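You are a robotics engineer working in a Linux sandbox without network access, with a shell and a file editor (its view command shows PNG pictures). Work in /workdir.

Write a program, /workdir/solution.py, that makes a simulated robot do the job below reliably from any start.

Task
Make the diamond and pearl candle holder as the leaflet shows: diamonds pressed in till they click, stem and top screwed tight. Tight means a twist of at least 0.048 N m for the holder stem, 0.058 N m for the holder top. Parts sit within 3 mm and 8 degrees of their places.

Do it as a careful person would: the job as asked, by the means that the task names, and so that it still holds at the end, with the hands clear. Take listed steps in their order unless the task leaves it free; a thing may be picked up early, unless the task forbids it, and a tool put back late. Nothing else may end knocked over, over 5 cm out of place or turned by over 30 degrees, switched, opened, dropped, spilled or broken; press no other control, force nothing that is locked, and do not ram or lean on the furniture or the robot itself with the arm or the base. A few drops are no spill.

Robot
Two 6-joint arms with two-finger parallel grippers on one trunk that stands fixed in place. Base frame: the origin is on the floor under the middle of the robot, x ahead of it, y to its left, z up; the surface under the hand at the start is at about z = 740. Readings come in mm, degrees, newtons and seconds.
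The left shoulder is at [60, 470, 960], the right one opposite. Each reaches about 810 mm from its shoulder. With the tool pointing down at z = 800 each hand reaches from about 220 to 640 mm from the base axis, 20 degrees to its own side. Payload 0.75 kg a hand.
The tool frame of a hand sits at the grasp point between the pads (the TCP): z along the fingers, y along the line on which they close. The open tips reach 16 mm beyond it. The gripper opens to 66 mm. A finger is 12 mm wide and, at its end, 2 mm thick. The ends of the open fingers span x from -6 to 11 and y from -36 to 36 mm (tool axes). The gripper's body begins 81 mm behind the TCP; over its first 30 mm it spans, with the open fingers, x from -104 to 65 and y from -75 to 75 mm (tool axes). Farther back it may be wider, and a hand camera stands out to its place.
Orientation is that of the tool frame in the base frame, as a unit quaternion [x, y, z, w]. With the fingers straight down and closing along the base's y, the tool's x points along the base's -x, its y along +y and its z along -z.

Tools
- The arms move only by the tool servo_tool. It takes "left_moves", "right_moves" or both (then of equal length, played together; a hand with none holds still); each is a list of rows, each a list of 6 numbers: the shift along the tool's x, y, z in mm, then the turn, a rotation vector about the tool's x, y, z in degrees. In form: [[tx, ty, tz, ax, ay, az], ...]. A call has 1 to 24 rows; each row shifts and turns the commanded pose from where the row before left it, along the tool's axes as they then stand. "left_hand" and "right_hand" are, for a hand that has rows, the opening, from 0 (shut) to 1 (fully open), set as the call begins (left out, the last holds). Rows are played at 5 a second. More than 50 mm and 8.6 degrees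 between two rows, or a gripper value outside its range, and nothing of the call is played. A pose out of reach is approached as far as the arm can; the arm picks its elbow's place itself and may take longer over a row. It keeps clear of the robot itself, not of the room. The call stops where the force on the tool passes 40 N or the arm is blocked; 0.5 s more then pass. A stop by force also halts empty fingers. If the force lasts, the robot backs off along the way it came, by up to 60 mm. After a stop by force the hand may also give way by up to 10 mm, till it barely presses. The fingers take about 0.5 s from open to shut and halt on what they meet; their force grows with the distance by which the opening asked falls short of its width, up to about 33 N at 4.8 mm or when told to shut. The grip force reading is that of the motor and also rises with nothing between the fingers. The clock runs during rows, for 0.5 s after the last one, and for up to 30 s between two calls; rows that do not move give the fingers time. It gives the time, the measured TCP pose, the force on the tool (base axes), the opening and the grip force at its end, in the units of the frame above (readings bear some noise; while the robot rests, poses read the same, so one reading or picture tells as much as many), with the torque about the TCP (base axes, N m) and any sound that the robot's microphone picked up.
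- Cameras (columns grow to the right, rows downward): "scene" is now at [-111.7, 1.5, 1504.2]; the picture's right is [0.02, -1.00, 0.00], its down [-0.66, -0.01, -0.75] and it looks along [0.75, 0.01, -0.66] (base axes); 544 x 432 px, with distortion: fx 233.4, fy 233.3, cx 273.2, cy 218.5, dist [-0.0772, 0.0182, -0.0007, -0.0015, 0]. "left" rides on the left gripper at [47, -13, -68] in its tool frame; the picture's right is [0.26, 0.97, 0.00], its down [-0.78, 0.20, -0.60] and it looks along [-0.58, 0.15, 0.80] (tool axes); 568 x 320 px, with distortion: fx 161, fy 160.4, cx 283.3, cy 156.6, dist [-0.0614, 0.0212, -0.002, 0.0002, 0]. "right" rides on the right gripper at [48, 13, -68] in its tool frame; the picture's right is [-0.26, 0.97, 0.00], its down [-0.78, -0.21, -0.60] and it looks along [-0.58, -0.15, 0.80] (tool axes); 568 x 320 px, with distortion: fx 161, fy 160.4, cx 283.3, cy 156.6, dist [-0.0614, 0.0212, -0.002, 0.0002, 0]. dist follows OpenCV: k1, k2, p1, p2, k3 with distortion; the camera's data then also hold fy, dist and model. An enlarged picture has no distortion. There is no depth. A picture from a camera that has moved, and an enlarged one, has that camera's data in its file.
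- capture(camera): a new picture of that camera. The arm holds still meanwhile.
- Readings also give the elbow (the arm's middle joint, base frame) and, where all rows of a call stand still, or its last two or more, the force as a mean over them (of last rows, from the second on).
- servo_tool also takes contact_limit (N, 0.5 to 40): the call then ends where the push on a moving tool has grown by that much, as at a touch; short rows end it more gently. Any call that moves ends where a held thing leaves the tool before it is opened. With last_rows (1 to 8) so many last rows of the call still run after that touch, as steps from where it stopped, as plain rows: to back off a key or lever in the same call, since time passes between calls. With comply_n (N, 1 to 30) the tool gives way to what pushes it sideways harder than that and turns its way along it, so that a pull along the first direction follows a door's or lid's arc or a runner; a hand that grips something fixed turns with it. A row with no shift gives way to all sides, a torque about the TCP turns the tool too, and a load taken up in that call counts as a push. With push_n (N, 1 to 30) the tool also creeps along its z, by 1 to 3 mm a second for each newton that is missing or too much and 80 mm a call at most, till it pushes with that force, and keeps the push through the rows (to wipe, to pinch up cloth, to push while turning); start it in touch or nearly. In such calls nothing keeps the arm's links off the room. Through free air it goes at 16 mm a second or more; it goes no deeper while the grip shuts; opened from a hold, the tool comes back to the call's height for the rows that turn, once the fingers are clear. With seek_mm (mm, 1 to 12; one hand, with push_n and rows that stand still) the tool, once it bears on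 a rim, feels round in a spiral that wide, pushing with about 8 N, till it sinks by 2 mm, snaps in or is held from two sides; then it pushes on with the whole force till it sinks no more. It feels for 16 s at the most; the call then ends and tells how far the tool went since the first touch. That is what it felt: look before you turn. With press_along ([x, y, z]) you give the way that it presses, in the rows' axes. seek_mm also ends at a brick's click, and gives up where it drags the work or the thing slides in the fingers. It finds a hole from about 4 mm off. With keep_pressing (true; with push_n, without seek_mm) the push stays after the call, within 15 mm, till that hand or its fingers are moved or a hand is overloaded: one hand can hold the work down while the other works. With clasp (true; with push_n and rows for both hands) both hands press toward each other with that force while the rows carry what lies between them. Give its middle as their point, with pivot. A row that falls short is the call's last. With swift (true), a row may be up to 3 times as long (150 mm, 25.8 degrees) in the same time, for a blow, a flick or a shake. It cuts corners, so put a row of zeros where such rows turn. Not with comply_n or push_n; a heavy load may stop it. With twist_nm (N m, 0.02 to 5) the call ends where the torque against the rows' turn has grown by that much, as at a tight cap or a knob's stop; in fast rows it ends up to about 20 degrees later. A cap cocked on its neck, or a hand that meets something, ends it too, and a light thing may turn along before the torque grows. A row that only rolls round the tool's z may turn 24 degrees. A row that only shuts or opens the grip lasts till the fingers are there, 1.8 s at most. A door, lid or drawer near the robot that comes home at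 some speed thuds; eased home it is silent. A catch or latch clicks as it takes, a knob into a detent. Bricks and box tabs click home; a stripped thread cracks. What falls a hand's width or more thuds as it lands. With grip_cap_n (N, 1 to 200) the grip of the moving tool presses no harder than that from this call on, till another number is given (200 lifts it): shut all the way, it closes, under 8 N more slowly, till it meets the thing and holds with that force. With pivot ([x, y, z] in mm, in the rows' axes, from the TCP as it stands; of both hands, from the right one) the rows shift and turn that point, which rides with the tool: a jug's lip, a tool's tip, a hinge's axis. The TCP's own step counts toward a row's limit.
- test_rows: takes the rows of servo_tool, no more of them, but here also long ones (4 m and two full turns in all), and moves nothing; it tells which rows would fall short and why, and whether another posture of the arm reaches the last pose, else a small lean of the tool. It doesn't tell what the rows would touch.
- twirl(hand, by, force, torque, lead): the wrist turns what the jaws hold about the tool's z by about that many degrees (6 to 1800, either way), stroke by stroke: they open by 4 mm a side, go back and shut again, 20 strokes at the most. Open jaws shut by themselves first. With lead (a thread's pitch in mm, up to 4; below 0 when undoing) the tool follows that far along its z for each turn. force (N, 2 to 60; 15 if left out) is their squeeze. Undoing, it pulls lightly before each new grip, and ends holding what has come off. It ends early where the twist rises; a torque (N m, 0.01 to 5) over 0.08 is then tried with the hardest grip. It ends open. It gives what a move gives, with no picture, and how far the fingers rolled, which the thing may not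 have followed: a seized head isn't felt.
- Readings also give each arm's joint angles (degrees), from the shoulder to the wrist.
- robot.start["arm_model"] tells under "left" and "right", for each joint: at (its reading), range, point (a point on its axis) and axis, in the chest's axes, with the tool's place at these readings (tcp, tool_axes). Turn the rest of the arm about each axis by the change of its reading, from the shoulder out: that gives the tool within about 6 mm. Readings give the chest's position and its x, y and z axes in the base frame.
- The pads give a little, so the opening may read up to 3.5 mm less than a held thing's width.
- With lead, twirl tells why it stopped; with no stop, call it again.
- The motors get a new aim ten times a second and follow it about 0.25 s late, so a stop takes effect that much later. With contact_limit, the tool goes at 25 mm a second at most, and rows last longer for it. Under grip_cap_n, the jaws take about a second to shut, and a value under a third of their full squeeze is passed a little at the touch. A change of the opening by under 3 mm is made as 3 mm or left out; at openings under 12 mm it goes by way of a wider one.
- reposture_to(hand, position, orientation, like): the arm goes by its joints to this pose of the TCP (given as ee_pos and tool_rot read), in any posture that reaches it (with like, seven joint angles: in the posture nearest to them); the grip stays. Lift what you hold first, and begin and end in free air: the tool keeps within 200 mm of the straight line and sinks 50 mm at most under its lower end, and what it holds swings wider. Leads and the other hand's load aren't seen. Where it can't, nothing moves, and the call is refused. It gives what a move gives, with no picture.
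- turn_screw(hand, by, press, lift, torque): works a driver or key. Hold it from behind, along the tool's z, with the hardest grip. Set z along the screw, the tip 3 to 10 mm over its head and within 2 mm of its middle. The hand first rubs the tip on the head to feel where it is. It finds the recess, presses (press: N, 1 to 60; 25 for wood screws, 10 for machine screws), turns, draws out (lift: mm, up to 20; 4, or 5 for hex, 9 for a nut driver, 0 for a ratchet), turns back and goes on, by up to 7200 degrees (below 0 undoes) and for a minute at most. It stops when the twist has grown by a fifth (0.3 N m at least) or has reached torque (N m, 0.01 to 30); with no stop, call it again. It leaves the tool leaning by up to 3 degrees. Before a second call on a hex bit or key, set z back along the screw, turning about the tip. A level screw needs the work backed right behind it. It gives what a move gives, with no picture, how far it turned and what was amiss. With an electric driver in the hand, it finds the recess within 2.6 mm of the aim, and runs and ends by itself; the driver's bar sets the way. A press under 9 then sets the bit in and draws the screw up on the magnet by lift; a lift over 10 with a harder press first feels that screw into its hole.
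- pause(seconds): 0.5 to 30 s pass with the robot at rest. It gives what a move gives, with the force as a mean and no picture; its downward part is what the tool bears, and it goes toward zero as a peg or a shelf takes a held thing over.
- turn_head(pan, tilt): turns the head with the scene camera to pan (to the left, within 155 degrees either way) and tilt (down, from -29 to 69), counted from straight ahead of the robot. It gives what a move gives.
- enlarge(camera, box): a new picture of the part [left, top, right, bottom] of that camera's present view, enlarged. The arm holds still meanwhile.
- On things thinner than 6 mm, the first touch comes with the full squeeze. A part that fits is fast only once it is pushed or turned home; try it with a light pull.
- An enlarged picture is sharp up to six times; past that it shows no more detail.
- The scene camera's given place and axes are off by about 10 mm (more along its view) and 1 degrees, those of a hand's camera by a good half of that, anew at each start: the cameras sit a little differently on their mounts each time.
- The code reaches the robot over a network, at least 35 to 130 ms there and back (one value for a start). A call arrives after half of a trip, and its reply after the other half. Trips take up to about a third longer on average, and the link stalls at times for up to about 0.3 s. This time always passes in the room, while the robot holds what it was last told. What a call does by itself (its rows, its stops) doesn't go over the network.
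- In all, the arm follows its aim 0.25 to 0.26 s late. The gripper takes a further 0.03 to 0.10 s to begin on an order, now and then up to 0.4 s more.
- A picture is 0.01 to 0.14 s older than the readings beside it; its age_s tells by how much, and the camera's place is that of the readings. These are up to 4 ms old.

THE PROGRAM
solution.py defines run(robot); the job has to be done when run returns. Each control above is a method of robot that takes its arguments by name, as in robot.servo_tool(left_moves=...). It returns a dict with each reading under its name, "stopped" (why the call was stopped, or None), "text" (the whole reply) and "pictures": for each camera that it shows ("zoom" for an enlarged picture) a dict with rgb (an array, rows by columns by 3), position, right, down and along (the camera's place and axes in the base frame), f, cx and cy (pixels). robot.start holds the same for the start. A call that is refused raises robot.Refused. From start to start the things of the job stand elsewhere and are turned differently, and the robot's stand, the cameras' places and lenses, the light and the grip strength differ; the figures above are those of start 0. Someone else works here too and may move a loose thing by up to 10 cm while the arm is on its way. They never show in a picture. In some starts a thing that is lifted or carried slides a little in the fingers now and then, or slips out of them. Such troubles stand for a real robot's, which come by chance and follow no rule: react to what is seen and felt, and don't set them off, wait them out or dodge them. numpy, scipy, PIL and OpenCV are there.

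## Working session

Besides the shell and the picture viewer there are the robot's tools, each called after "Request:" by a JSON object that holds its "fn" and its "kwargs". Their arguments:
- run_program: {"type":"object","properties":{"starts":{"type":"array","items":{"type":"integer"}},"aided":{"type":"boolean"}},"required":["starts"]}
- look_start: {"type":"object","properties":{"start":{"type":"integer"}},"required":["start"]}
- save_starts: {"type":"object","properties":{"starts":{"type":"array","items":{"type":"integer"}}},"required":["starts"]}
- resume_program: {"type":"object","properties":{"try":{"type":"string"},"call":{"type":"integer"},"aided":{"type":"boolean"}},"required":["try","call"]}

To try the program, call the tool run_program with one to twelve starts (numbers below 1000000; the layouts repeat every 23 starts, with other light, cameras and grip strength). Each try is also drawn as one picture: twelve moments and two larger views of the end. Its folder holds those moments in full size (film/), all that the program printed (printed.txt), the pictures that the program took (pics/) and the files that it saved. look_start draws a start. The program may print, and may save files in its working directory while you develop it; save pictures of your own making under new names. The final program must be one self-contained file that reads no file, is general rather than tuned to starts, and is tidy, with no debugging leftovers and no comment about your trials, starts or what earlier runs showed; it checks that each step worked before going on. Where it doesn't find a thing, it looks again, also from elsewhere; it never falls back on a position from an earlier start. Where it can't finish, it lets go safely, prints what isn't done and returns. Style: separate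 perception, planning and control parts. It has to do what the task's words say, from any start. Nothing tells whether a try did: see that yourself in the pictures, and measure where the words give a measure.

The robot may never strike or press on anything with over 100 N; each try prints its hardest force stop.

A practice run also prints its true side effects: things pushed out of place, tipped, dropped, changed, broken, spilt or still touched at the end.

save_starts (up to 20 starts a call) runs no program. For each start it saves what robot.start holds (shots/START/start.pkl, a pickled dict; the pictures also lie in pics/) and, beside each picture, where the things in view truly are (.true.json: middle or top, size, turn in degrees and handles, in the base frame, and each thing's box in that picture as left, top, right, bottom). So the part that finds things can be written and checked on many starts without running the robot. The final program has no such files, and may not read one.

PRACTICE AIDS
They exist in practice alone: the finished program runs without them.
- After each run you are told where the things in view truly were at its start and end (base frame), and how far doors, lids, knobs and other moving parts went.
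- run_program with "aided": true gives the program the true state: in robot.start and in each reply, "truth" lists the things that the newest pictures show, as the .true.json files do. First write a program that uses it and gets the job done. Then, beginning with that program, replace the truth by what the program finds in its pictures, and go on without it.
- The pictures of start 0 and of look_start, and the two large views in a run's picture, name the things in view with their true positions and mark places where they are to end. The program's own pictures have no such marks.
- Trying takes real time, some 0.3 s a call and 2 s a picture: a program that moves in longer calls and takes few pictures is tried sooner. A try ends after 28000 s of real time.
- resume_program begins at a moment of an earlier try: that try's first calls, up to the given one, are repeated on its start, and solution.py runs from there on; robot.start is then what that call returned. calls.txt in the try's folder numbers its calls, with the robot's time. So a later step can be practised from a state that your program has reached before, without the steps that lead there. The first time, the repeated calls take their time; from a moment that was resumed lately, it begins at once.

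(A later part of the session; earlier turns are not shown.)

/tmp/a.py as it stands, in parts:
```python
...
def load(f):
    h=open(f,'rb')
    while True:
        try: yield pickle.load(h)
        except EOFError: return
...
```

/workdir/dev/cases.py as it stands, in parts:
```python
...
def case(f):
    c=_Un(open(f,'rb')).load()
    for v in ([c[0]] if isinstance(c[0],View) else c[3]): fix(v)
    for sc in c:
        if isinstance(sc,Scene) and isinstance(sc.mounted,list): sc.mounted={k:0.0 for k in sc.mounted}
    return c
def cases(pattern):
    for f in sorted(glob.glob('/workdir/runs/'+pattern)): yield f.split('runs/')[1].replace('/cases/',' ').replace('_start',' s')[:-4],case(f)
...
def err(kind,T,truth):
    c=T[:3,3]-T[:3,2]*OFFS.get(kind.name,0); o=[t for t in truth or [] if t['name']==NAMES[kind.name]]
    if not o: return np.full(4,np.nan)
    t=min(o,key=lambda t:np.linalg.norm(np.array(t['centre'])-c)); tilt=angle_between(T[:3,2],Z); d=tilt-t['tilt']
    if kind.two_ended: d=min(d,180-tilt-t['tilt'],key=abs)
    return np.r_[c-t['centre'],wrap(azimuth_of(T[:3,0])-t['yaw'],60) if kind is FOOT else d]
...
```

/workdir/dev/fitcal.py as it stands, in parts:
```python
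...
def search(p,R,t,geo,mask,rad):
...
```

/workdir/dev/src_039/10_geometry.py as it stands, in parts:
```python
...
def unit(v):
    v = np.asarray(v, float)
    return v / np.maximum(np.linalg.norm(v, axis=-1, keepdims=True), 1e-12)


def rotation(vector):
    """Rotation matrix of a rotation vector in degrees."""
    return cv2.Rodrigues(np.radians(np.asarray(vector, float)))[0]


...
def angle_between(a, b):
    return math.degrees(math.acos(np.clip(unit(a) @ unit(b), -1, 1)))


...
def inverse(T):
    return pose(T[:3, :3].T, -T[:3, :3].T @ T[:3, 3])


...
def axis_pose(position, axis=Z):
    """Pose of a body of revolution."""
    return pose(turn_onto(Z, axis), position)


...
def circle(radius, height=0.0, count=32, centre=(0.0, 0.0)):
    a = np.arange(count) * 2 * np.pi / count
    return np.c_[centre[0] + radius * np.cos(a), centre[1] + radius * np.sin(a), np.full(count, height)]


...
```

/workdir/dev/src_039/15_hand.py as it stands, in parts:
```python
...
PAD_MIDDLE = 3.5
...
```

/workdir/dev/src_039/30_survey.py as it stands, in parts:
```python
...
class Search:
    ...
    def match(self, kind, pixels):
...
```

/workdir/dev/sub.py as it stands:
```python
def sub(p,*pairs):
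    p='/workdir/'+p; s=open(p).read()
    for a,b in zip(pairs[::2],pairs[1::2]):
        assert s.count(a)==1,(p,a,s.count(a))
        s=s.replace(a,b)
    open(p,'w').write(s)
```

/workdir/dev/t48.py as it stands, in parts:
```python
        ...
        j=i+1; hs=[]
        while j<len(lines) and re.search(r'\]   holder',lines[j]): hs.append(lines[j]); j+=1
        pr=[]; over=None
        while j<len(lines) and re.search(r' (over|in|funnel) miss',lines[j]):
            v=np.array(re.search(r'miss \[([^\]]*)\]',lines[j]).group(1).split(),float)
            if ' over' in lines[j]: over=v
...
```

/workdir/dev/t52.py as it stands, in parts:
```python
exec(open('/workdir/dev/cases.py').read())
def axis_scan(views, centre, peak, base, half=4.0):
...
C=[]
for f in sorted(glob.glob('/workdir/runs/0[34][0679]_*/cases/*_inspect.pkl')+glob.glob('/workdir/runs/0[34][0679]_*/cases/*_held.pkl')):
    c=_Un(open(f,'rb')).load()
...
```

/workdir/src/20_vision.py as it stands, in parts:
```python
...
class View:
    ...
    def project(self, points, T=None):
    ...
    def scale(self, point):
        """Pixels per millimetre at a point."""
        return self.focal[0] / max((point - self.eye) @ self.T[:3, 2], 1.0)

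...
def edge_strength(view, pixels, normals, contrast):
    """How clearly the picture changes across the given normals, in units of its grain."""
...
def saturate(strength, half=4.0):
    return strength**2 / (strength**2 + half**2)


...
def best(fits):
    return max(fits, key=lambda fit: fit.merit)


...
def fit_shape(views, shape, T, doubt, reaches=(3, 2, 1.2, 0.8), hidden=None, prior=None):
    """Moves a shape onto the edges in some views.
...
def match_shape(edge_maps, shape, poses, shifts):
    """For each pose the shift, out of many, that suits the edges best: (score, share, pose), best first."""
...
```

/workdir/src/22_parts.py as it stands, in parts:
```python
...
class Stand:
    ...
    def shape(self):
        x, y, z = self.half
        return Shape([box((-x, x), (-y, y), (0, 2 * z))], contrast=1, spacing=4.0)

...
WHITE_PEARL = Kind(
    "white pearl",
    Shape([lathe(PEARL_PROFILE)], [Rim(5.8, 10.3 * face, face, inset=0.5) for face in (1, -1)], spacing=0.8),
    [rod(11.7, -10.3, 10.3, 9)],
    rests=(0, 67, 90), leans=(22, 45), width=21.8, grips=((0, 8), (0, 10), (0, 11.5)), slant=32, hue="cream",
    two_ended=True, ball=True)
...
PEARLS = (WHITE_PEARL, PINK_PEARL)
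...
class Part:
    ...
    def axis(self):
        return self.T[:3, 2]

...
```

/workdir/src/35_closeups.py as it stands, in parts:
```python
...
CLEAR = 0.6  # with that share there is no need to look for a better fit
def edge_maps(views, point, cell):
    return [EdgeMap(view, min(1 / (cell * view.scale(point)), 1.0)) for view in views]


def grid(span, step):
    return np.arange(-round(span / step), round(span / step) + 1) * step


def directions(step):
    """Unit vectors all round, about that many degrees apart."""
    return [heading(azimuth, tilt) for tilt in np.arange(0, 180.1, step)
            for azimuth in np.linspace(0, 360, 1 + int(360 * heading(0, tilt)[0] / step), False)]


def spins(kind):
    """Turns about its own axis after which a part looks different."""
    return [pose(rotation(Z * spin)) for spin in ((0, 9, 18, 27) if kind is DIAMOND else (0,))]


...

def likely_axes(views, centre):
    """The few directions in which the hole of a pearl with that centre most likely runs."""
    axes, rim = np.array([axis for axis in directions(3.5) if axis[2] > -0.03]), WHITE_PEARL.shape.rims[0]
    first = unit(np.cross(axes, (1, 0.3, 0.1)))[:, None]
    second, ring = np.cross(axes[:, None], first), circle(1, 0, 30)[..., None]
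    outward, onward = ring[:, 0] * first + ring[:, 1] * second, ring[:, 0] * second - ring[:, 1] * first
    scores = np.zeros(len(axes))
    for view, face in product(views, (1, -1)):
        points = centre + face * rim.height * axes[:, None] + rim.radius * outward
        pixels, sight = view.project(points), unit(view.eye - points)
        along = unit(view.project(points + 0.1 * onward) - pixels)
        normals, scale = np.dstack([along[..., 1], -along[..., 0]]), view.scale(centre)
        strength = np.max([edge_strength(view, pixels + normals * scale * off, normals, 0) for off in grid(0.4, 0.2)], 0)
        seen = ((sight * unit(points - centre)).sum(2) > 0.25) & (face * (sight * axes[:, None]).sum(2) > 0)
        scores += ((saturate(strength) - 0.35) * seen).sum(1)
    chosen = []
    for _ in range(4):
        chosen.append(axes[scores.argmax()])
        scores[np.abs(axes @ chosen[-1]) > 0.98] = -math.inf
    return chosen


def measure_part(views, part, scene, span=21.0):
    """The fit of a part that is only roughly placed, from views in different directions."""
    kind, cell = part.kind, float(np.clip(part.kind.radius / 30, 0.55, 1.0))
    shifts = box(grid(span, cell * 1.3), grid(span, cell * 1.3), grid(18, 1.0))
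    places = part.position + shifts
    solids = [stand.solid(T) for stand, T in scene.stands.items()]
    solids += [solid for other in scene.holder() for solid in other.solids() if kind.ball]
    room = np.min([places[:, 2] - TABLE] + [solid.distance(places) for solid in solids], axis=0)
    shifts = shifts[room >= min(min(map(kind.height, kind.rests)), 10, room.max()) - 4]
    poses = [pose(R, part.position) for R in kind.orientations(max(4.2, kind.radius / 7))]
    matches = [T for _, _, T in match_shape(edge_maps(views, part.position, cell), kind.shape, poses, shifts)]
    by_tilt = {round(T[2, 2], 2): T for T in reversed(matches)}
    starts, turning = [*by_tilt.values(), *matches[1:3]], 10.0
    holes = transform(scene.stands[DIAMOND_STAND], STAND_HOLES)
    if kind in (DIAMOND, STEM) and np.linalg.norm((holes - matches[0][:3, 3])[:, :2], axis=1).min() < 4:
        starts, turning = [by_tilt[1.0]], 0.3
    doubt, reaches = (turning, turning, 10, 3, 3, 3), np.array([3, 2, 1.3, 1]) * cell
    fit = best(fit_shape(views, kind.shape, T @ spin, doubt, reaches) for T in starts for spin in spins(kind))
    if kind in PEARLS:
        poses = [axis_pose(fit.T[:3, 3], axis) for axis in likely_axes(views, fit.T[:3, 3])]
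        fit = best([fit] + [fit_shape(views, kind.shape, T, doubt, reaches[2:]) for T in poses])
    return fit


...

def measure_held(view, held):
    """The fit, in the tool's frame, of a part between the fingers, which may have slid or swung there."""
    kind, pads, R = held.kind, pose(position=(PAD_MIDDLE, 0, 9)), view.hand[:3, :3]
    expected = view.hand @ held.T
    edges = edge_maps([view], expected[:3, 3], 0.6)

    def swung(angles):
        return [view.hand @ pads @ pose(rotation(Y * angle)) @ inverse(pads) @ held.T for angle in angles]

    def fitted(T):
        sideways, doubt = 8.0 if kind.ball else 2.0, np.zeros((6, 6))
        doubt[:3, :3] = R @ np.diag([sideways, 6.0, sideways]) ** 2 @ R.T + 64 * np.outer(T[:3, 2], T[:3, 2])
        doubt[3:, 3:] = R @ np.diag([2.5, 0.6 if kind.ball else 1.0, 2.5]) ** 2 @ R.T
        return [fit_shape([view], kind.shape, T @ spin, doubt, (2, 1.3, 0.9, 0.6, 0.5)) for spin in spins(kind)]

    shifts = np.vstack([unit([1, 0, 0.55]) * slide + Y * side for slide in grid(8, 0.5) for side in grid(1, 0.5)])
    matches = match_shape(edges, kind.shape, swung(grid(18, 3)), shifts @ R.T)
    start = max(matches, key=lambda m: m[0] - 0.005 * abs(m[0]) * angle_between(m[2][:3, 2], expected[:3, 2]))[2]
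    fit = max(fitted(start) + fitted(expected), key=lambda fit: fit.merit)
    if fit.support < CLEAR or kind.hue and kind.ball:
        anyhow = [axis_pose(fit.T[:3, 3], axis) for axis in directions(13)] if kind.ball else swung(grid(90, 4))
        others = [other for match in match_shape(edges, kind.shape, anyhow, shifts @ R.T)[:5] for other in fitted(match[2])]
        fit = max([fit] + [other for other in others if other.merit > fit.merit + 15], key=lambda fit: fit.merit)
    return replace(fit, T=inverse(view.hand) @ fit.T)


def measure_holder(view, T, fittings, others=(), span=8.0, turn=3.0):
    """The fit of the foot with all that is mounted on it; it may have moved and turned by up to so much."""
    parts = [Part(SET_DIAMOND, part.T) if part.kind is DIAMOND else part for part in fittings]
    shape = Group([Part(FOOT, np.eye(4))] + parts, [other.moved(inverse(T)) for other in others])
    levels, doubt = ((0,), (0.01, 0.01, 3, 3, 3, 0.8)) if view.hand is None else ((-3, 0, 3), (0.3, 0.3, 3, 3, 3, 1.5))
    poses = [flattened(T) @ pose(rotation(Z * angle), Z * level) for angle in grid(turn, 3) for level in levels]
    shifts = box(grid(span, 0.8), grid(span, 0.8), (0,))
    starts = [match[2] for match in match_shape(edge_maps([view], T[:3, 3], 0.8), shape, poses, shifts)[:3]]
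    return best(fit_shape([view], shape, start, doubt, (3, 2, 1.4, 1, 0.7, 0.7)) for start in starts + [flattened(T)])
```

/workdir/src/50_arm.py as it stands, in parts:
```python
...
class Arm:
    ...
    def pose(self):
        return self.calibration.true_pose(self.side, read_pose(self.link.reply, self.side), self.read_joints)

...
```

```bash
cd /workdir; python3 - <<'EOF'
exec(open('dev/sub.py').read())
s=open('src/35_closeups.py').read()
a=s.index('def likely_axes('); b=s.index('def measure_part(')
s=s[:a]+'''def bored(views, centre, expected=None):
    """The pose of a pearl with that centre in which the rims of its hole lie best on sharp edges."""
    axes, rim = np.array([axis for axis in directions(3) if axis[2] > -0.03]), WHITE_PEARL.shape.rims[0]
    first = unit(np.cross(axes, (1, 0.3, 0.1)))[:, None]
    second, ring = np.cross(axes[:, None], first), circle(1, 0, 30)[..., None]
    outward, onward = ring[:, 0] * first + ring[:, 1] * second, ring[:, 0] * second - ring[:, 1] * first
    scores = np.zeros(len(axes)) if expected is None else -9 * np.arccos(np.minimum(np.abs(axes @ expected), 1))
    for view, face in product(views, (1, -1)):
        points = centre + face * rim.height * axes[:, None] + rim.radius * outward
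        pixels, sight = view.project(points), unit(view.eye - points)
        along = unit(view.project(points + 0.1 * onward) - pixels)
        normals = np.dstack([along[..., 1], -along[..., 0]])
        inner, *on, outer = (edge_strength(view, pixels + normals * view.scale(centre) * offset, normals, 0)
                             for offset in (-0.9, *grid(0.4, 0.2), 0.9))
        seen = ((sight * unit(points - centre)).sum(2) > 0.25) & (face * (sight * axes[:, None]).sum(2) > 0)
        scores += ((saturate(np.maximum(np.max(on, 0) - np.minimum(inner, outer), 0)) - 0.27) * seen).sum(1)
    return axis_pose(centre, axes[scores.argmax()])


'''+s[b:]
a=s.index('def measure_held('); b=s.index('def measure_holder(')
s=s[:a]+'''def measure_held(view, held, steady=0.7, margin=0.06):
    """The fit, in the tool's frame, of a part between the fingers, which may have slid or swung there."""
    kind, pads, R = held.kind, pose(position=(PAD_MIDDLE, 0, 9)), view.hand[:3, :3]
    expected = view.hand @ held.T
    edges = edge_maps([view], expected[:3, 3], 0.6)

    def swung(angles):
        return [view.hand @ pads @ pose(rotation(Y * angle)) @ inverse(pads) @ held.T for angle in angles]

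    def fitted(T, slide=2.5, reaches=(2, 1.3, 0.9, 0.6, 0.5)):
        sideways, doubt = 8.0 if kind.ball else 2.0, np.zeros((6, 6))
        doubt[:3, :3] = R @ np.diag([sideways, 6.0, sideways]) ** 2 @ R.T + 64 * np.outer(T[:3, 2], T[:3, 2])
        doubt[3:, 3:] = R @ np.diag([slide, 0.6 if kind.ball else 1.0, slide]) ** 2 @ R.T
        return best(fit_shape([view], kind.shape, T @ spin, doubt, reaches) for spin in spins(kind))

    shifts = np.vstack([unit([1, 0, 0.55]) * slide + Y * side for slide in grid(8, 0.5) for side in grid(1, 0.5)])
    matches = match_shape(edges, kind.shape, swung(grid(18, 3)), shifts @ R.T)
    start = max(matches, key=lambda m: m[0] - 0.005 * abs(m[0]) * angle_between(m[2][:3, 2], expected[:3, 2]))[2]
    fit = best([fitted(start), fitted(expected)])
    if fit.support < CLEAR and kind not in PEARLS:
        anyhow = [axis_pose(fit.T[:3, 3], axis) for axis in directions(13)] if kind.ball else swung(grid(90, 4))
        others = [fitted(match[2]) for match in match_shape(edges, kind.shape, anyhow, shifts @ R.T)[:5]]
        fit = best([fit] + [other for other in others if other.merit > fit.merit + 15])
    if kind in PEARLS:
        fit = fitted(bored([view], fit.T[:3, 3], expected[:3, 2]), 1.0, (0.9, 0.6, 0.5))
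    return replace(fit, T=inverse(view.hand) @ fit.T)


'''+s[b:]
open('src/35_closeups.py','w').write(s)
sub('src/35_closeups.py','''        poses = [axis_pose(fit.T[:3, 3], axis) for axis in likely_axes(views, fit.T[:3, 3])]
        fit = best([fit] + [fit_shape(views, kind.shape, T, doubt, reaches[2:]) for T in poses])
''','''        return fit_shape(views, kind.shape, bored(views, fit.T[:3, 3]), (3, 3, 3, 1, 1, 1), reaches[1:])
''')
EOF
cat > dev/t53.py <<'EOF'
# held fits: loose fit against prior, in the tool's frame, with the truth shifted by the frame error at confirm and at the holder
exec(open('/workdir/dev/cases.py').read())
import re,collections
V=lambda k,l: np.array(re.search(k+r' \[([^\]]*)\]',l).group(1).split(),float)
out=[]
for run in sorted(glob.glob('/workdir/runs/0[34][0679]_*')):
    conf=None; lines=open(run+'/o.txt').read().split('\n')
    for i,l in enumerate(lines):
        if 'DROP' in l or 'TROUBLE' in l: conf=None
        if ']   confirm' in l and 'err' in l: conf=V('err',l)
        if ']   held' in l and 'err' in l and conf is not None and ']   holder' in lines[i+1] and 'err' in lines[i+1]:
            name,fit,part,views,scene,truth,held=case(run+'/cases/%04d_held.pkl'%int(l[1:l.index(']')]))
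            v=views[0]; g=measure_held(v,part); k=part.kind; R=v.hand[:3,:3]
            def fitted(T,prior,slide):
                sideways, doubt = 8.0 if k.ball else 2.0, np.zeros((6, 6))
                doubt[:3, :3] = R @ np.diag([sideways, 6.0, sideways]) ** 2 @ R.T + 64 * np.outer(T[:3, 2], T[:3, 2])
                doubt[3:, 3:] = R @ np.diag([slide, 0.6 if k.ball else 1.0, slide]) ** 2 @ R.T
                return best(fit_shape([v], k.shape, T @ spin, doubt, (2, 1.3, 0.9, 0.6, 0.5),prior=prior@spin) for spin in spins(k))
            E=v.hand@part.T; G=v.hand@g.T; res=[(E,0,0),(v.hand@fit.T,fit.support,fit.merit),(G,g.support,g.merit)]
            for sl in (0.25,0.6):
                P=pose(G[:3,:3],E[:3,3]); h=best([fitted(P,P,sl),fitted(G,P,sl)]); res.append((h.T,h.support,h.merit))
            out.append((k.name,run[-11:],l[:6],conf,V('err',lines[i+1]),[(err(k,T,truth),s,m,inverse(v.hand)@T) for T,s,m in res]))
pickle.dump(out,open('/tmp/held.pkl','wb'))
EOF
time python3 dev/t53.py; cat > dev/t54.py <<'EOF'
import pickle,numpy as np
np.set_printoptions(precision=2,suppress=True,linewidth=200)
O=pickle.load(open('/tmp/held.pkl','rb'))
for k in sorted({o[0] for o in O}):
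    os_=[o for o in O if o[0]==k]; print(k,len(os_))
    for j,n in enumerate(('prior','old','new','s.25','s.6')):
        e=np.array([np.r_[o[5][j][0][:3]-(o[3]+o[4]*[1,1,0]+o[3]*[0,0,1])/2,o[5][j][0][3]] for o in os_])
        print('   %-6s rms'%n,np.sqrt((e**2).mean(0)),'maxlat %.1f maxz %.1f maxtilt %.0f'%(np.linalg.norm(e[:,:2],axis=1).max(),abs(e[:,2]).max(),abs(e[:,3]).max()),'sup %.3f'%np.mean([o[5][j][1] for o in os_]))
EOF
python3 dev/t54.py
```

```text
candle 24
   prior  rms [0.87 1.11 1.02 0.74] maxlat 3.8 maxz 1.9 maxtilt 2 sup 0.000
   old    rms [0.87 1.08 1.37 0.45] maxlat 3.7 maxz 2.4 maxtilt 1 sup 0.753
   new    rms [0.87 1.08 1.37 0.45] maxlat 3.7 maxz 2.4 maxtilt 1 sup 0.753
   s.25   rms [0.89 1.09 1.15 0.52] maxlat 3.7 maxz 1.9 maxtilt 1 sup 0.749
   s.6    rms [0.87 1.08 1.33 0.46] maxlat 3.7 maxz 2.3 maxtilt 1 sup 0.753
diamond 196
   prior  rms [1.25 0.73 1.23 1.56] maxlat 3.9 maxz 4.2 maxtilt 6 sup 0.000
   old    rms [1.24 0.77 1.27 1.55] maxlat 4.2 maxz 3.9 maxtilt 6 sup 0.674
   new    rms [1.24 0.77 1.27 1.55] maxlat 4.2 maxz 3.9 maxtilt 6 sup 0.674
   s.25   rms [1.25 0.72 1.19 1.77] maxlat 4.1 maxz 3.8 maxtilt 6 sup 0.661
   s.6    rms [1.24 0.74 1.21 1.58] maxlat 4.1 maxz 3.7 maxtilt 6 sup 0.672
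holder stem 30
   prior  rms [0.67 1.13 0.98 0.8 ] maxlat 2.5 maxz 2.6 maxtilt 2 sup 0.000
   old    rms [0.8  1.05 1.65 0.99] maxlat 2.6 maxz 3.7 maxtilt 4 sup 0.788
   new    rms [0.8  1.05 1.65 0.99] maxlat 2.6 maxz 3.7 maxtilt 4 sup 0.788
   s.25   rms [0.69 1.1  0.95 0.62] maxlat 2.4 maxz 2.5 maxtilt 2 sup 0.747
   s.6    rms [0.74 1.01 0.95 0.9 ] maxlat 2.2 maxz 2.2 maxtilt 4 sup 0.768
holder top 25
   prior  rms [1.11 0.91 1.34 0.79] maxlat 4.3 maxz 5.7 maxtilt 2 sup 0.000
   old    rms [1.15 0.96 0.62 0.7 ] maxlat 4.6 maxz 1.5 maxtilt 3 sup 0.615
   new    rms [1.11 0.93 0.67 0.87] maxlat 4.5 maxz 1.5 maxtilt 4 sup 0.652
   s.25   rms [1.15 0.93 0.85 0.92] maxlat 4.5 maxz 3.0 maxtilt 4 sup 0.647
   s.6    rms [1.11 0.93 0.65 0.9 ] maxlat 4.5 maxz 1.3 maxtilt 4 sup 0.654
pearl band 23
   prior  rms [0.55 1.17 1.04 0.79] maxlat 3.6 maxz 2.7 maxtilt 2 sup 0.000
   old    rms [0.65 1.26 1.02 0.74] maxlat 3.6 maxz 2.6 maxtilt 2 sup 0.533
   new    rms [0.65 1.26 1.02 0.74] maxlat 3.6 maxz 2.6 maxtilt 2 sup 0.533
   s.25   rms [0.64 1.24 1.02 0.75] maxlat 3.5 maxz 2.7 maxtilt 2 sup 0.533
   s.6    rms [0.64 1.26 1.02 0.74] maxlat 3.6 maxz 2.7 maxtilt 2 sup 0.534
pink pearl 28
   prior  rms [1.   0.99 1.54 1.33] maxlat 3.1 maxz 3.7 maxtilt 4 sup 0.000
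   old    rms [0.93 0.86 1.8  0.79] maxlat 3.0 maxz 4.6 maxtilt 2 sup 0.871
   new    rms [0.93 0.86 1.82 0.8 ] maxlat 3.0 maxz 4.7 maxtilt 2 sup 0.867
   s.25   rms [0.93 0.97 1.6  2.11] maxlat 3.1 maxz 3.9 maxtilt 10 sup 0.859
   s.6    rms [0.91 0.86 1.71 0.78] maxlat 3.0 maxz 4.1 maxtilt 2 sup 0.873
white pearl 64
   prior  rms [ 1.34  1.32  1.25 10.49] maxlat 7.1 maxz 3.6 maxtilt 52 sup 0.000
   old    rms [ 1.43  1.15  1.49 10.41] maxlat 6.8 maxz 5.3 maxtilt 54 sup 0.859
   new    rms [1.45 1.17 1.53 8.96] maxlat 6.9 maxz 5.3 maxtilt 51 sup 0.861
   s.25   rms [1.28 1.31 1.24 9.31] maxlat 6.9 maxz 3.7 maxtilt 51 sup 0.849
   s.6    rms [1.28 1.01 1.31 8.88] maxlat 5.0 maxz 3.7 maxtilt 51 sup 0.862
real	1m57.988s
user	1m53.585s
sys	0m1.140s
```

```bash
cd /workdir; cat >> dev/t54.py <<'EOF'
for o in O:
    r=o[5]; d=np.linalg.norm(r[2][3][:3,3]-r[4][3][:3,3]); ref=(o[3]+o[4]*[1,1,0]+o[3]*[0,0,1])/2
    if d>1.3 or np.linalg.norm(r[4][0][:2]-ref[:2])>3.4 or abs(r[4][0][3])>5: print(o[0][:9],o[1],o[2],'slide',(r[2][3]-r[0][3])[:3,3].round(1),(r[4][3]-r[0][3])[:3,3].round(1),'err',(r[2][0][:3]-ref).round(1),(r[4][0][:3]-ref).round(1),'tilt %.0f %.0f merit %.0f %.0f sup %.2f'%(r[2][0][3],r[4][0][3],r[2][2],r[4][2],r[4][1]))
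EOF
python3 dev/t54.py | tail -n +43
```

```text
holder to 036_start10 [657]  slide [0.1 0.1 0.5] [0.1 0.1 0.4] err [4.3 1.3 0.2] [4.3 1.4 0.2] tilt -0 -0 merit 187 190 sup 0.65
holder st /036_start7 [598]  slide [-0.5  0.4  2. ] [0.  0.1 0.5] err [-0.1  0.7 -2.2] [ 0.1  0.3 -0.7] tilt 0 0 merit 93 84 sup 0.83
white pea /036_start7 [820]  slide [-0.3 -0.  -0. ] [-0.3 -0.  -0. ] err [-4.9 -0.7  0.8] [-4.9 -0.7  0.8] tilt -1 -1 merit 61 61 sup 0.84
white pea /036_start7 [912]  slide [ 0.2  0.  -0.2] [ 0.2 -0.  -0.2] err [-4.8 -0.4  1. ] [-4.8 -0.4  1. ] tilt -1 -1 merit 63 62 sup 0.84
holder st /036_start9 [454]  slide [ 1.4  0.1 -1.2] [0.9 0.2 0.1] err [-0.6  0.6  1.2] [-0.6  0.7 -0.1] tilt 1 1 merit 59 62 sup 0.77
holder st 037_start13 [411]  slide [-1.5  0.9  2.6] [-0.8  0.5  0.9] err [ 2.5 -0.7 -3.5] [ 1.7 -0.  -1.9] tilt 1 0 merit 77 70 sup 0.64
white pea 037_start14 [671]  slide [-1.7 -0.7  2.9] [ 0.4 -0.1  0.4] err [-3.6  0.3 -3.1] [-1.4  0.  -0.6] tilt 1 1 merit 43 54 sup 0.76
diamond 037_start15 [146]  slide [ 0.1 -0.2 -0.5] [-0.  -0.2 -0.3] err [ 3.4 -0.8  1.9] [ 3.4 -1.   1.7] tilt -1 -1 merit 42 41 sup 0.55
holder st 037_start15 [439]  slide [-0.6  0.3  1.4] [-0.1  0.2  0.2] err [-1.1 -1.4 -1.4] [-0.7 -1.5 -0.1] tilt 0 0 merit 72 70 sup 0.67
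holder st 039_start17 [430]  slide [-0.8  0.4  1.8] [-0.1  0.2  0.5] err [ 0.4  1.  -2.4] [ 0.6  0.5 -0.9] tilt -0 -0 merit 111 104 sup 0.81
holder st 039_start23 [850]  slide [-0.4  0.1  3.3] [ 0.6 -0.1  0.7] err [ 0.8 -0.3 -3.7] [ 0.9 -0.5 -0.9] tilt 2 2 merit 71 64 sup 0.77
holder st 039_start24 [478]  slide [0.3 0.  2.5] [ 0.5 -0.1  0.7] err [-1.4 -0.6  0.2] [-1.   0.1  1.8] tilt 0 1 merit 76 66 sup 0.60
diamond 039_start26 [104]  slide [-0.1 -0.3 -0.1] [-0.1 -0.4 -0.1] err [-0.7 -1.  -0.3] [-0.5 -1.  -0.3] tilt 5 6 merit 48 48 sup 0.70
diamond 039_start26 [259]  slide [ 0.3  0.1 -0.7] [ 0.1  0.2 -0.4] err [ 0.5  0.4 -0.3] [ 0.4  0.4 -0.5] tilt 6 5 merit 50 51 sup 0.74
holder st 039_start28 [485]  slide [ 0.  -0.1  2.9] [ 1.  -0.3  1. ] err [-1.1 -0.5 -2.5] [-1.8  0.3 -0.8] tilt 1 -0 merit 94 82 sup 0.65
white pea 039_start28 [787]  slide [-0.8  0.1  0.2] [-0.7  0.1  0.1] err [-0.3 -0.5 -1.2] [-0.2 -0.6 -1.1] tilt 50 49 merit 27 25 sup 0.55
diamond /039_start7 [208]  slide [ 0.1  0.1 -0.2] [ 0.1  0.1 -0.2] err [-3.6  2.  -0.8] [-3.6  2.  -0.8] tilt -0 0 merit 71 71 sup 0.73
diamond /039_start7 [261]  slide [ 0.2 -0.1 -0.4] [ 0.2 -0.1 -0.3] err [-2.8  2.7 -1.1] [-2.8  2.6 -1.2] tilt -2 -2 merit 60 58 sup 0.65
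holder st /039_start7 [407]  slide [-0.3  0.3  2. ] [0.1 0.1 0.7] err [-0.   1.9 -2.1] [ 0.   1.6 -0.7] tilt -0 -0 merit 98 96 sup 0.88
pearl ban /039_start7 [741]  slide [0.1 0.  0. ] [0.1 0.  0. ] err [-0.8  3.5  2.6] [-0.8  3.5  2.7] tilt 2 2 merit 44 42 sup 0.42
candle /039_start7 [793]  slide [-0.1  0.1 -0.4] [-0.1  0.1 -0.4] err [1.9 3.2 2. ] [1.9 3.2 2. ] tilt -0 -0 merit 128 127 sup 0.77
holder st /039_start9 [380]  slide [ 0.7  0.3 -2.1] [ 0.2  0.3 -0.2] err [-0.1  0.7  2.2] [-0.1  0.7  0.1] tilt 0 0 merit 56 59 sup 0.74
holder st 040_start23 [466]  slide [-0.8  0.3  2.5] [0.3 0.  0.2] err [ 0.1  0.6 -3.2] [ 0.3  0.2 -0.7] tilt 0 0 merit 64 56 sup 0.79
white pea 040_start28 [613]  slide [-0.7  0.   0.9] [-0.5  0.   0.5] err [ 0.1 -1.4 -0.6] [ 0.3 -1.6 -0.3] tilt 51 51 merit 18 18 sup 0.48
holder st 040_start29 [451]  slide [-0.7  0.1  1.4] [-0.1 -0.1  0.2] err [0.3 0.1 0.3] [ 0.4 -0.1  1.6] tilt 0 0 merit 61 58 sup 0.78
white pea 040_start29 [650]  slide [-1.3 -0.2  1.7] [0.2 0.1 0.1] err [ 1.8  0.7 -5.3] [ 1.4 -0.8 -3.7] tilt 1 1 merit 54 48 sup 0.72
white pea 040_start30 [605]  slide [-3.4 -0.8  5.1] [ 0.8  0.2 -0.1] err [ 4.6  5.2 -2.3] [2.2 1.6 2.9] tilt 3 0 merit 64 55 sup 0.80
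holder st 040_start31 [475]  slide [-0.8  0.3  1.9] [-0.1  0.   0.6] err [-0.1 -1.5 -2.5] [-0.  -2.  -1.1] tilt 0 0 merit 102 97 sup 0.83
white pea 040_start31 [624]  slide [-1.8 -0.5  2.8] [ 0.3  0.1 -0. ] err [-2.1  1.  -3.9] [-1.5 -1.2 -1.1] tilt 1 -0 merit 61 68 sup 0.89
```

```bash
cd /workdir && wc -l src/* && cat dev/build.sh && cat src/35_closeups.py
```

```text
    16 src/00_head.py
   224 src/10_geometry.py
    55 src/15_hand.py
   404 src/20_vision.py
   261 src/22_parts.py
   170 src/25_calibration.py
   182 src/30_survey.py
   164 src/35_closeups.py
   141 src/40_routes.py
   337 src/45_grasps.py
   206 src/50_arm.py
   204 src/60_rig.py
   300 src/70_handling.py
   177 src/90_job.py
  2841 total
#!/bin/bash
# dev build: dev/build.sh [RUN/stepNN.pkl]
cd /workdir; { cat src/*.py dev/devlib.py dev/devrun.py; echo "RESUME='$1'"; [ -n "$2" ] && cat $2; } > solution.py; python3 -m py_compile solution.py; python3 -m pyflakes solution.py 2>/dev/null | grep -v "redefinition\|imported but"
# ======================================================================================
# Perception: exact poses, from the hands' cameras
# ======================================================================================

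SURE = 0.4  # share of an outline that has to lie on edges for a part to count as seen
CLEAR = 0.6  # with that share there is no need to look for a better fit


def edge_maps(views, point, cell):
    return [EdgeMap(view, min(1 / (cell * view.scale(point)), 1.0)) for view in views]


def grid(span, step):
    return np.arange(-round(span / step), round(span / step) + 1) * step


def directions(step):
    """Unit vectors all round, about that many degrees apart."""
    return [heading(azimuth, tilt) for tilt in np.arange(0, 180.1, step)
            for azimuth in np.linspace(0, 360, 1 + int(360 * heading(0, tilt)[0] / step), False)]


def spins(kind):
    """Turns about its own axis after which a part looks different."""
    return [pose(rotation(Z * spin)) for spin in ((0, 9, 18, 27) if kind is DIAMOND else (0,))]


def blocked(eye, points, solids):
    """Which points some solids hide."""
    length = np.linalg.norm(eye - points, axis=1)
    rays, hidden = (eye - points) / length[:, None], np.zeros(len(points), bool)
    for solid in solids:
        size = math.hypot(solid.half[0], solid.half[2]) + solid.padding + 1
        offset = solid.T[:3, 3] - points
        along = (offset * rays).sum(1)
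        near = np.nonzero((offset**2).sum(1) - along**2 < size**2)[0]
        steps = np.clip(along[near, None] + grid(size, 2.5), 0.5, length[near, None])
        samples = points[near, None] + rays[near, None] * steps[..., None]
        hidden[near] |= (solid.distance(samples.reshape(-1, 3)).reshape(steps.shape) < 1.0).any(1)
    return hidden


@dataclass
class Group:
    """The shape of some parts that are joined, as far as they and other parts leave it in sight."""

    parts: list
    others: list
    quiet: float = 0.0

    def contour(self, view, T):
        eye, pieces = transform(inverse(T), view.eye), []
        for part in self.parts:
            contour = part.kind.shape.contour(view, T @ part.T)
            contour.points = transform(part.T, contour.points)
            screens = [solid for other in self.parts + self.others if other is not part for solid in other.solids()]
            pieces.append(contour.where(~blocked(eye, contour.points, screens)))
        return Contour(*map(np.concatenate, zip(*[vars(piece).values() for piece in pieces])))


def bored(views, centre, expected=None):
    """The pose of a pearl with that centre in which the rims of its hole lie best on sharp edges."""
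    axes, rim = np.array([axis for axis in directions(3) if axis[2] > -0.03]), WHITE_PEARL.shape.rims[0]
    first = unit(np.cross(axes, (1, 0.3, 0.1)))[:, None]
    second, ring = np.cross(axes[:, None], first), circle(1, 0, 30)[..., None]
    outward, onward = ring[:, 0] * first + ring[:, 1] * second, ring[:, 0] * second - ring[:, 1] * first
    scores = np.zeros(len(axes)) if expected is None else -9 * np.arccos(np.minimum(np.abs(axes @ expected), 1))
    for view, face in product(views, (1, -1)):
        points = centre + face * rim.height * axes[:, None] + rim.radius * outward
        pixels, sight = view.project(points), unit(view.eye - points)
        along = unit(view.project(points + 0.1 * onward) - pixels)
        normals = np.dstack([along[..., 1], -along[..., 0]])
        inner, *on, outer = (edge_strength(view, pixels + normals * view.scale(centre) * offset, normals, 0)
                             for offset in (-0.9, *grid(0.4, 0.2), 0.9))
        seen = ((sight * unit(points - centre)).sum(2) > 0.25) & (face * (sight * axes[:, None]).sum(2) > 0)
        scores += ((saturate(np.maximum(np.max(on, 0) - np.minimum(inner, outer), 0)) - 0.27) * seen).sum(1)
    return axis_pose(centre, axes[scores.argmax()])


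def measure_part(views, part, scene, span=21.0):
    """The fit of a part that is only roughly placed, from views in different directions."""
    kind, cell = part.kind, float(np.clip(part.kind.radius / 30, 0.55, 1.0))
    shifts = box(grid(span, cell * 1.3), grid(span, cell * 1.3), grid(18, 1.0))
    places = part.position + shifts
    solids = [stand.solid(T) for stand, T in scene.stands.items()]
    solids += [solid for other in scene.holder() for solid in other.solids() if kind.ball]
    room = np.min([places[:, 2] - TABLE] + [solid.distance(places) for solid in solids], axis=0)
    shifts = shifts[room >= min(min(map(kind.height, kind.rests)), 10, room.max()) - 4]
    poses = [pose(R, part.position) for R in kind.orientations(max(4.2, kind.radius / 7))]
    matches = [T for _, _, T in match_shape(edge_maps(views, part.position, cell), kind.shape, poses, shifts)]
    by_tilt = {round(T[2, 2], 2): T for T in reversed(matches)}
    starts, turning = [*by_tilt.values(), *matches[1:3]], 10.0
    holes = transform(scene.stands[DIAMOND_STAND], STAND_HOLES)
    if kind in (DIAMOND, STEM) and np.linalg.norm((holes - matches[0][:3, 3])[:, :2], axis=1).min() < 4:
        starts, turning = [by_tilt[1.0]], 0.3
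    doubt, reaches = (turning, turning, 10, 3, 3, 3), np.array([3, 2, 1.3, 1]) * cell
    fit = best(fit_shape(views, kind.shape, T @ spin, doubt, reaches) for T in starts for spin in spins(kind))
    if kind in PEARLS:
        return fit_shape(views, kind.shape, bored(views, fit.T[:3, 3]), (3, 3, 3, 1, 1, 1), reaches[1:])
    return fit


def recognise(views, part):
    """The kind of a part that has been fitted; the small round ones may be taken for each other."""
    if part.kind is DIAMOND:
        pearl = fit_shape(views, Shape(WHITE_PEARL.shape.solids), pose(position=part.position), LOOSE, (2, 1.3, 0.8, 0.55))
        trace("  as pearl", round(pearl.support, 2))
        if pearl.support < 0.75:
            return DIAMOND
    elif not part.kind.ball:
        return part.kind
    red, green, _ = np.median(views[0].rgb[silhouette(views[0], part.outline(-3))], axis=0)
    return PINK_PEARL if red > 1.28 * green else WHITE_PEARL


def confirm_part(view, part, others=(), spread=(1.5, 1.5, 0.5)):
    """The fit of a part that is expected at a certain pose, give or take so many millimetres."""
    shape = Group([Part(part.kind, np.eye(4))], [other.moved(inverse(part.T)) for other in others])
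    shifts = box(*[grid(2.5 * along, 0.6) for along in spread])
    T = match_shape(edge_maps([view], part.position, 0.6), shape, [part.T], shifts)[0][2]
    doubt = (1, 1, 8, *spread)
    return best(fit_shape([view], shape, T @ spin, doubt, (1.5, 1, 0.7), prior=part.T @ spin)
                for spin in spins(part.kind))


def measure_held(view, held, steady=0.7, margin=0.06):
    """The fit, in the tool's frame, of a part between the fingers, which may have slid or swung there."""
    kind, pads, R = held.kind, pose(position=(PAD_MIDDLE, 0, 9)), view.hand[:3, :3]
    expected = view.hand @ held.T
    edges = edge_maps([view], expected[:3, 3], 0.6)

    def swung(angles):
        return [view.hand @ pads @ pose(rotation(Y * angle)) @ inverse(pads) @ held.T for angle in angles]

    def fitted(T, slide=2.5, reaches=(2, 1.3, 0.9, 0.6, 0.5)):
        sideways, doubt = 8.0 if kind.ball else 2.0, np.zeros((6, 6))
        doubt[:3, :3] = R @ np.diag([sideways, 6.0, sideways]) ** 2 @ R.T + 64 * np.outer(T[:3, 2], T[:3, 2])
        doubt[3:, 3:] = R @ np.diag([slide, 0.6 if kind.ball else 1.0, slide]) ** 2 @ R.T
        return best(fit_shape([view], kind.shape, T @ spin, doubt, reaches) for spin in spins(kind))

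    shifts = np.vstack([unit([1, 0, 0.55]) * slide + Y * side for slide in grid(8, 0.5) for side in grid(1, 0.5)])
    matches = match_shape(edges, kind.shape, swung(grid(18, 3)), shifts @ R.T)
    start = max(matches, key=lambda m: m[0] - 0.005 * abs(m[0]) * angle_between(m[2][:3, 2], expected[:3, 2]))[2]
    fit = best([fitted(start), fitted(expected)])
    if fit.support < CLEAR and kind not in PEARLS:
        anyhow = [axis_pose(fit.T[:3, 3], axis) for axis in directions(13)] if kind.ball else swung(grid(90, 4))
        others = [fitted(match[2]) for match in match_shape(edges, kind.shape, anyhow, shifts @ R.T)[:5]]
        fit = best([fit] + [other for other in others if other.merit > fit.merit + 15])
    if kind in PEARLS:
        fit = fitted(bored([view], fit.T[:3, 3], expected[:3, 2]), 1.0, (0.9, 0.6, 0.5))
    return replace(fit, T=inverse(view.hand) @ fit.T)


def measure_holder(view, T, fittings, others=(), span=8.0, turn=3.0):
    """The fit of the foot with all that is mounted on it; it may have moved and turned by up to so much."""
    parts = [Part(SET_DIAMOND, part.T) if part.kind is DIAMOND else part for part in fittings]
    shape = Group([Part(FOOT, np.eye(4))] + parts, [other.moved(inverse(T)) for other in others])
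    levels, doubt = ((0,), (0.01, 0.01, 3, 3, 3, 0.8)) if view.hand is None else ((-3, 0, 3), (0.3, 0.3, 3, 3, 3, 1.5))
    poses = [flattened(T) @ pose(rotation(Z * angle), Z * level) for angle in grid(turn, 3) for level in levels]
    shifts = box(grid(span, 0.8), grid(span, 0.8), (0,))
    starts = [match[2] for match in match_shape(edge_maps([view], T[:3, 3], 0.8), shape, poses, shifts)[:3]]
    return best(fit_shape([view], shape, start, doubt, (3, 2, 1.4, 1, 0.7, 0.7)) for start in starts + [flattened(T)])
```

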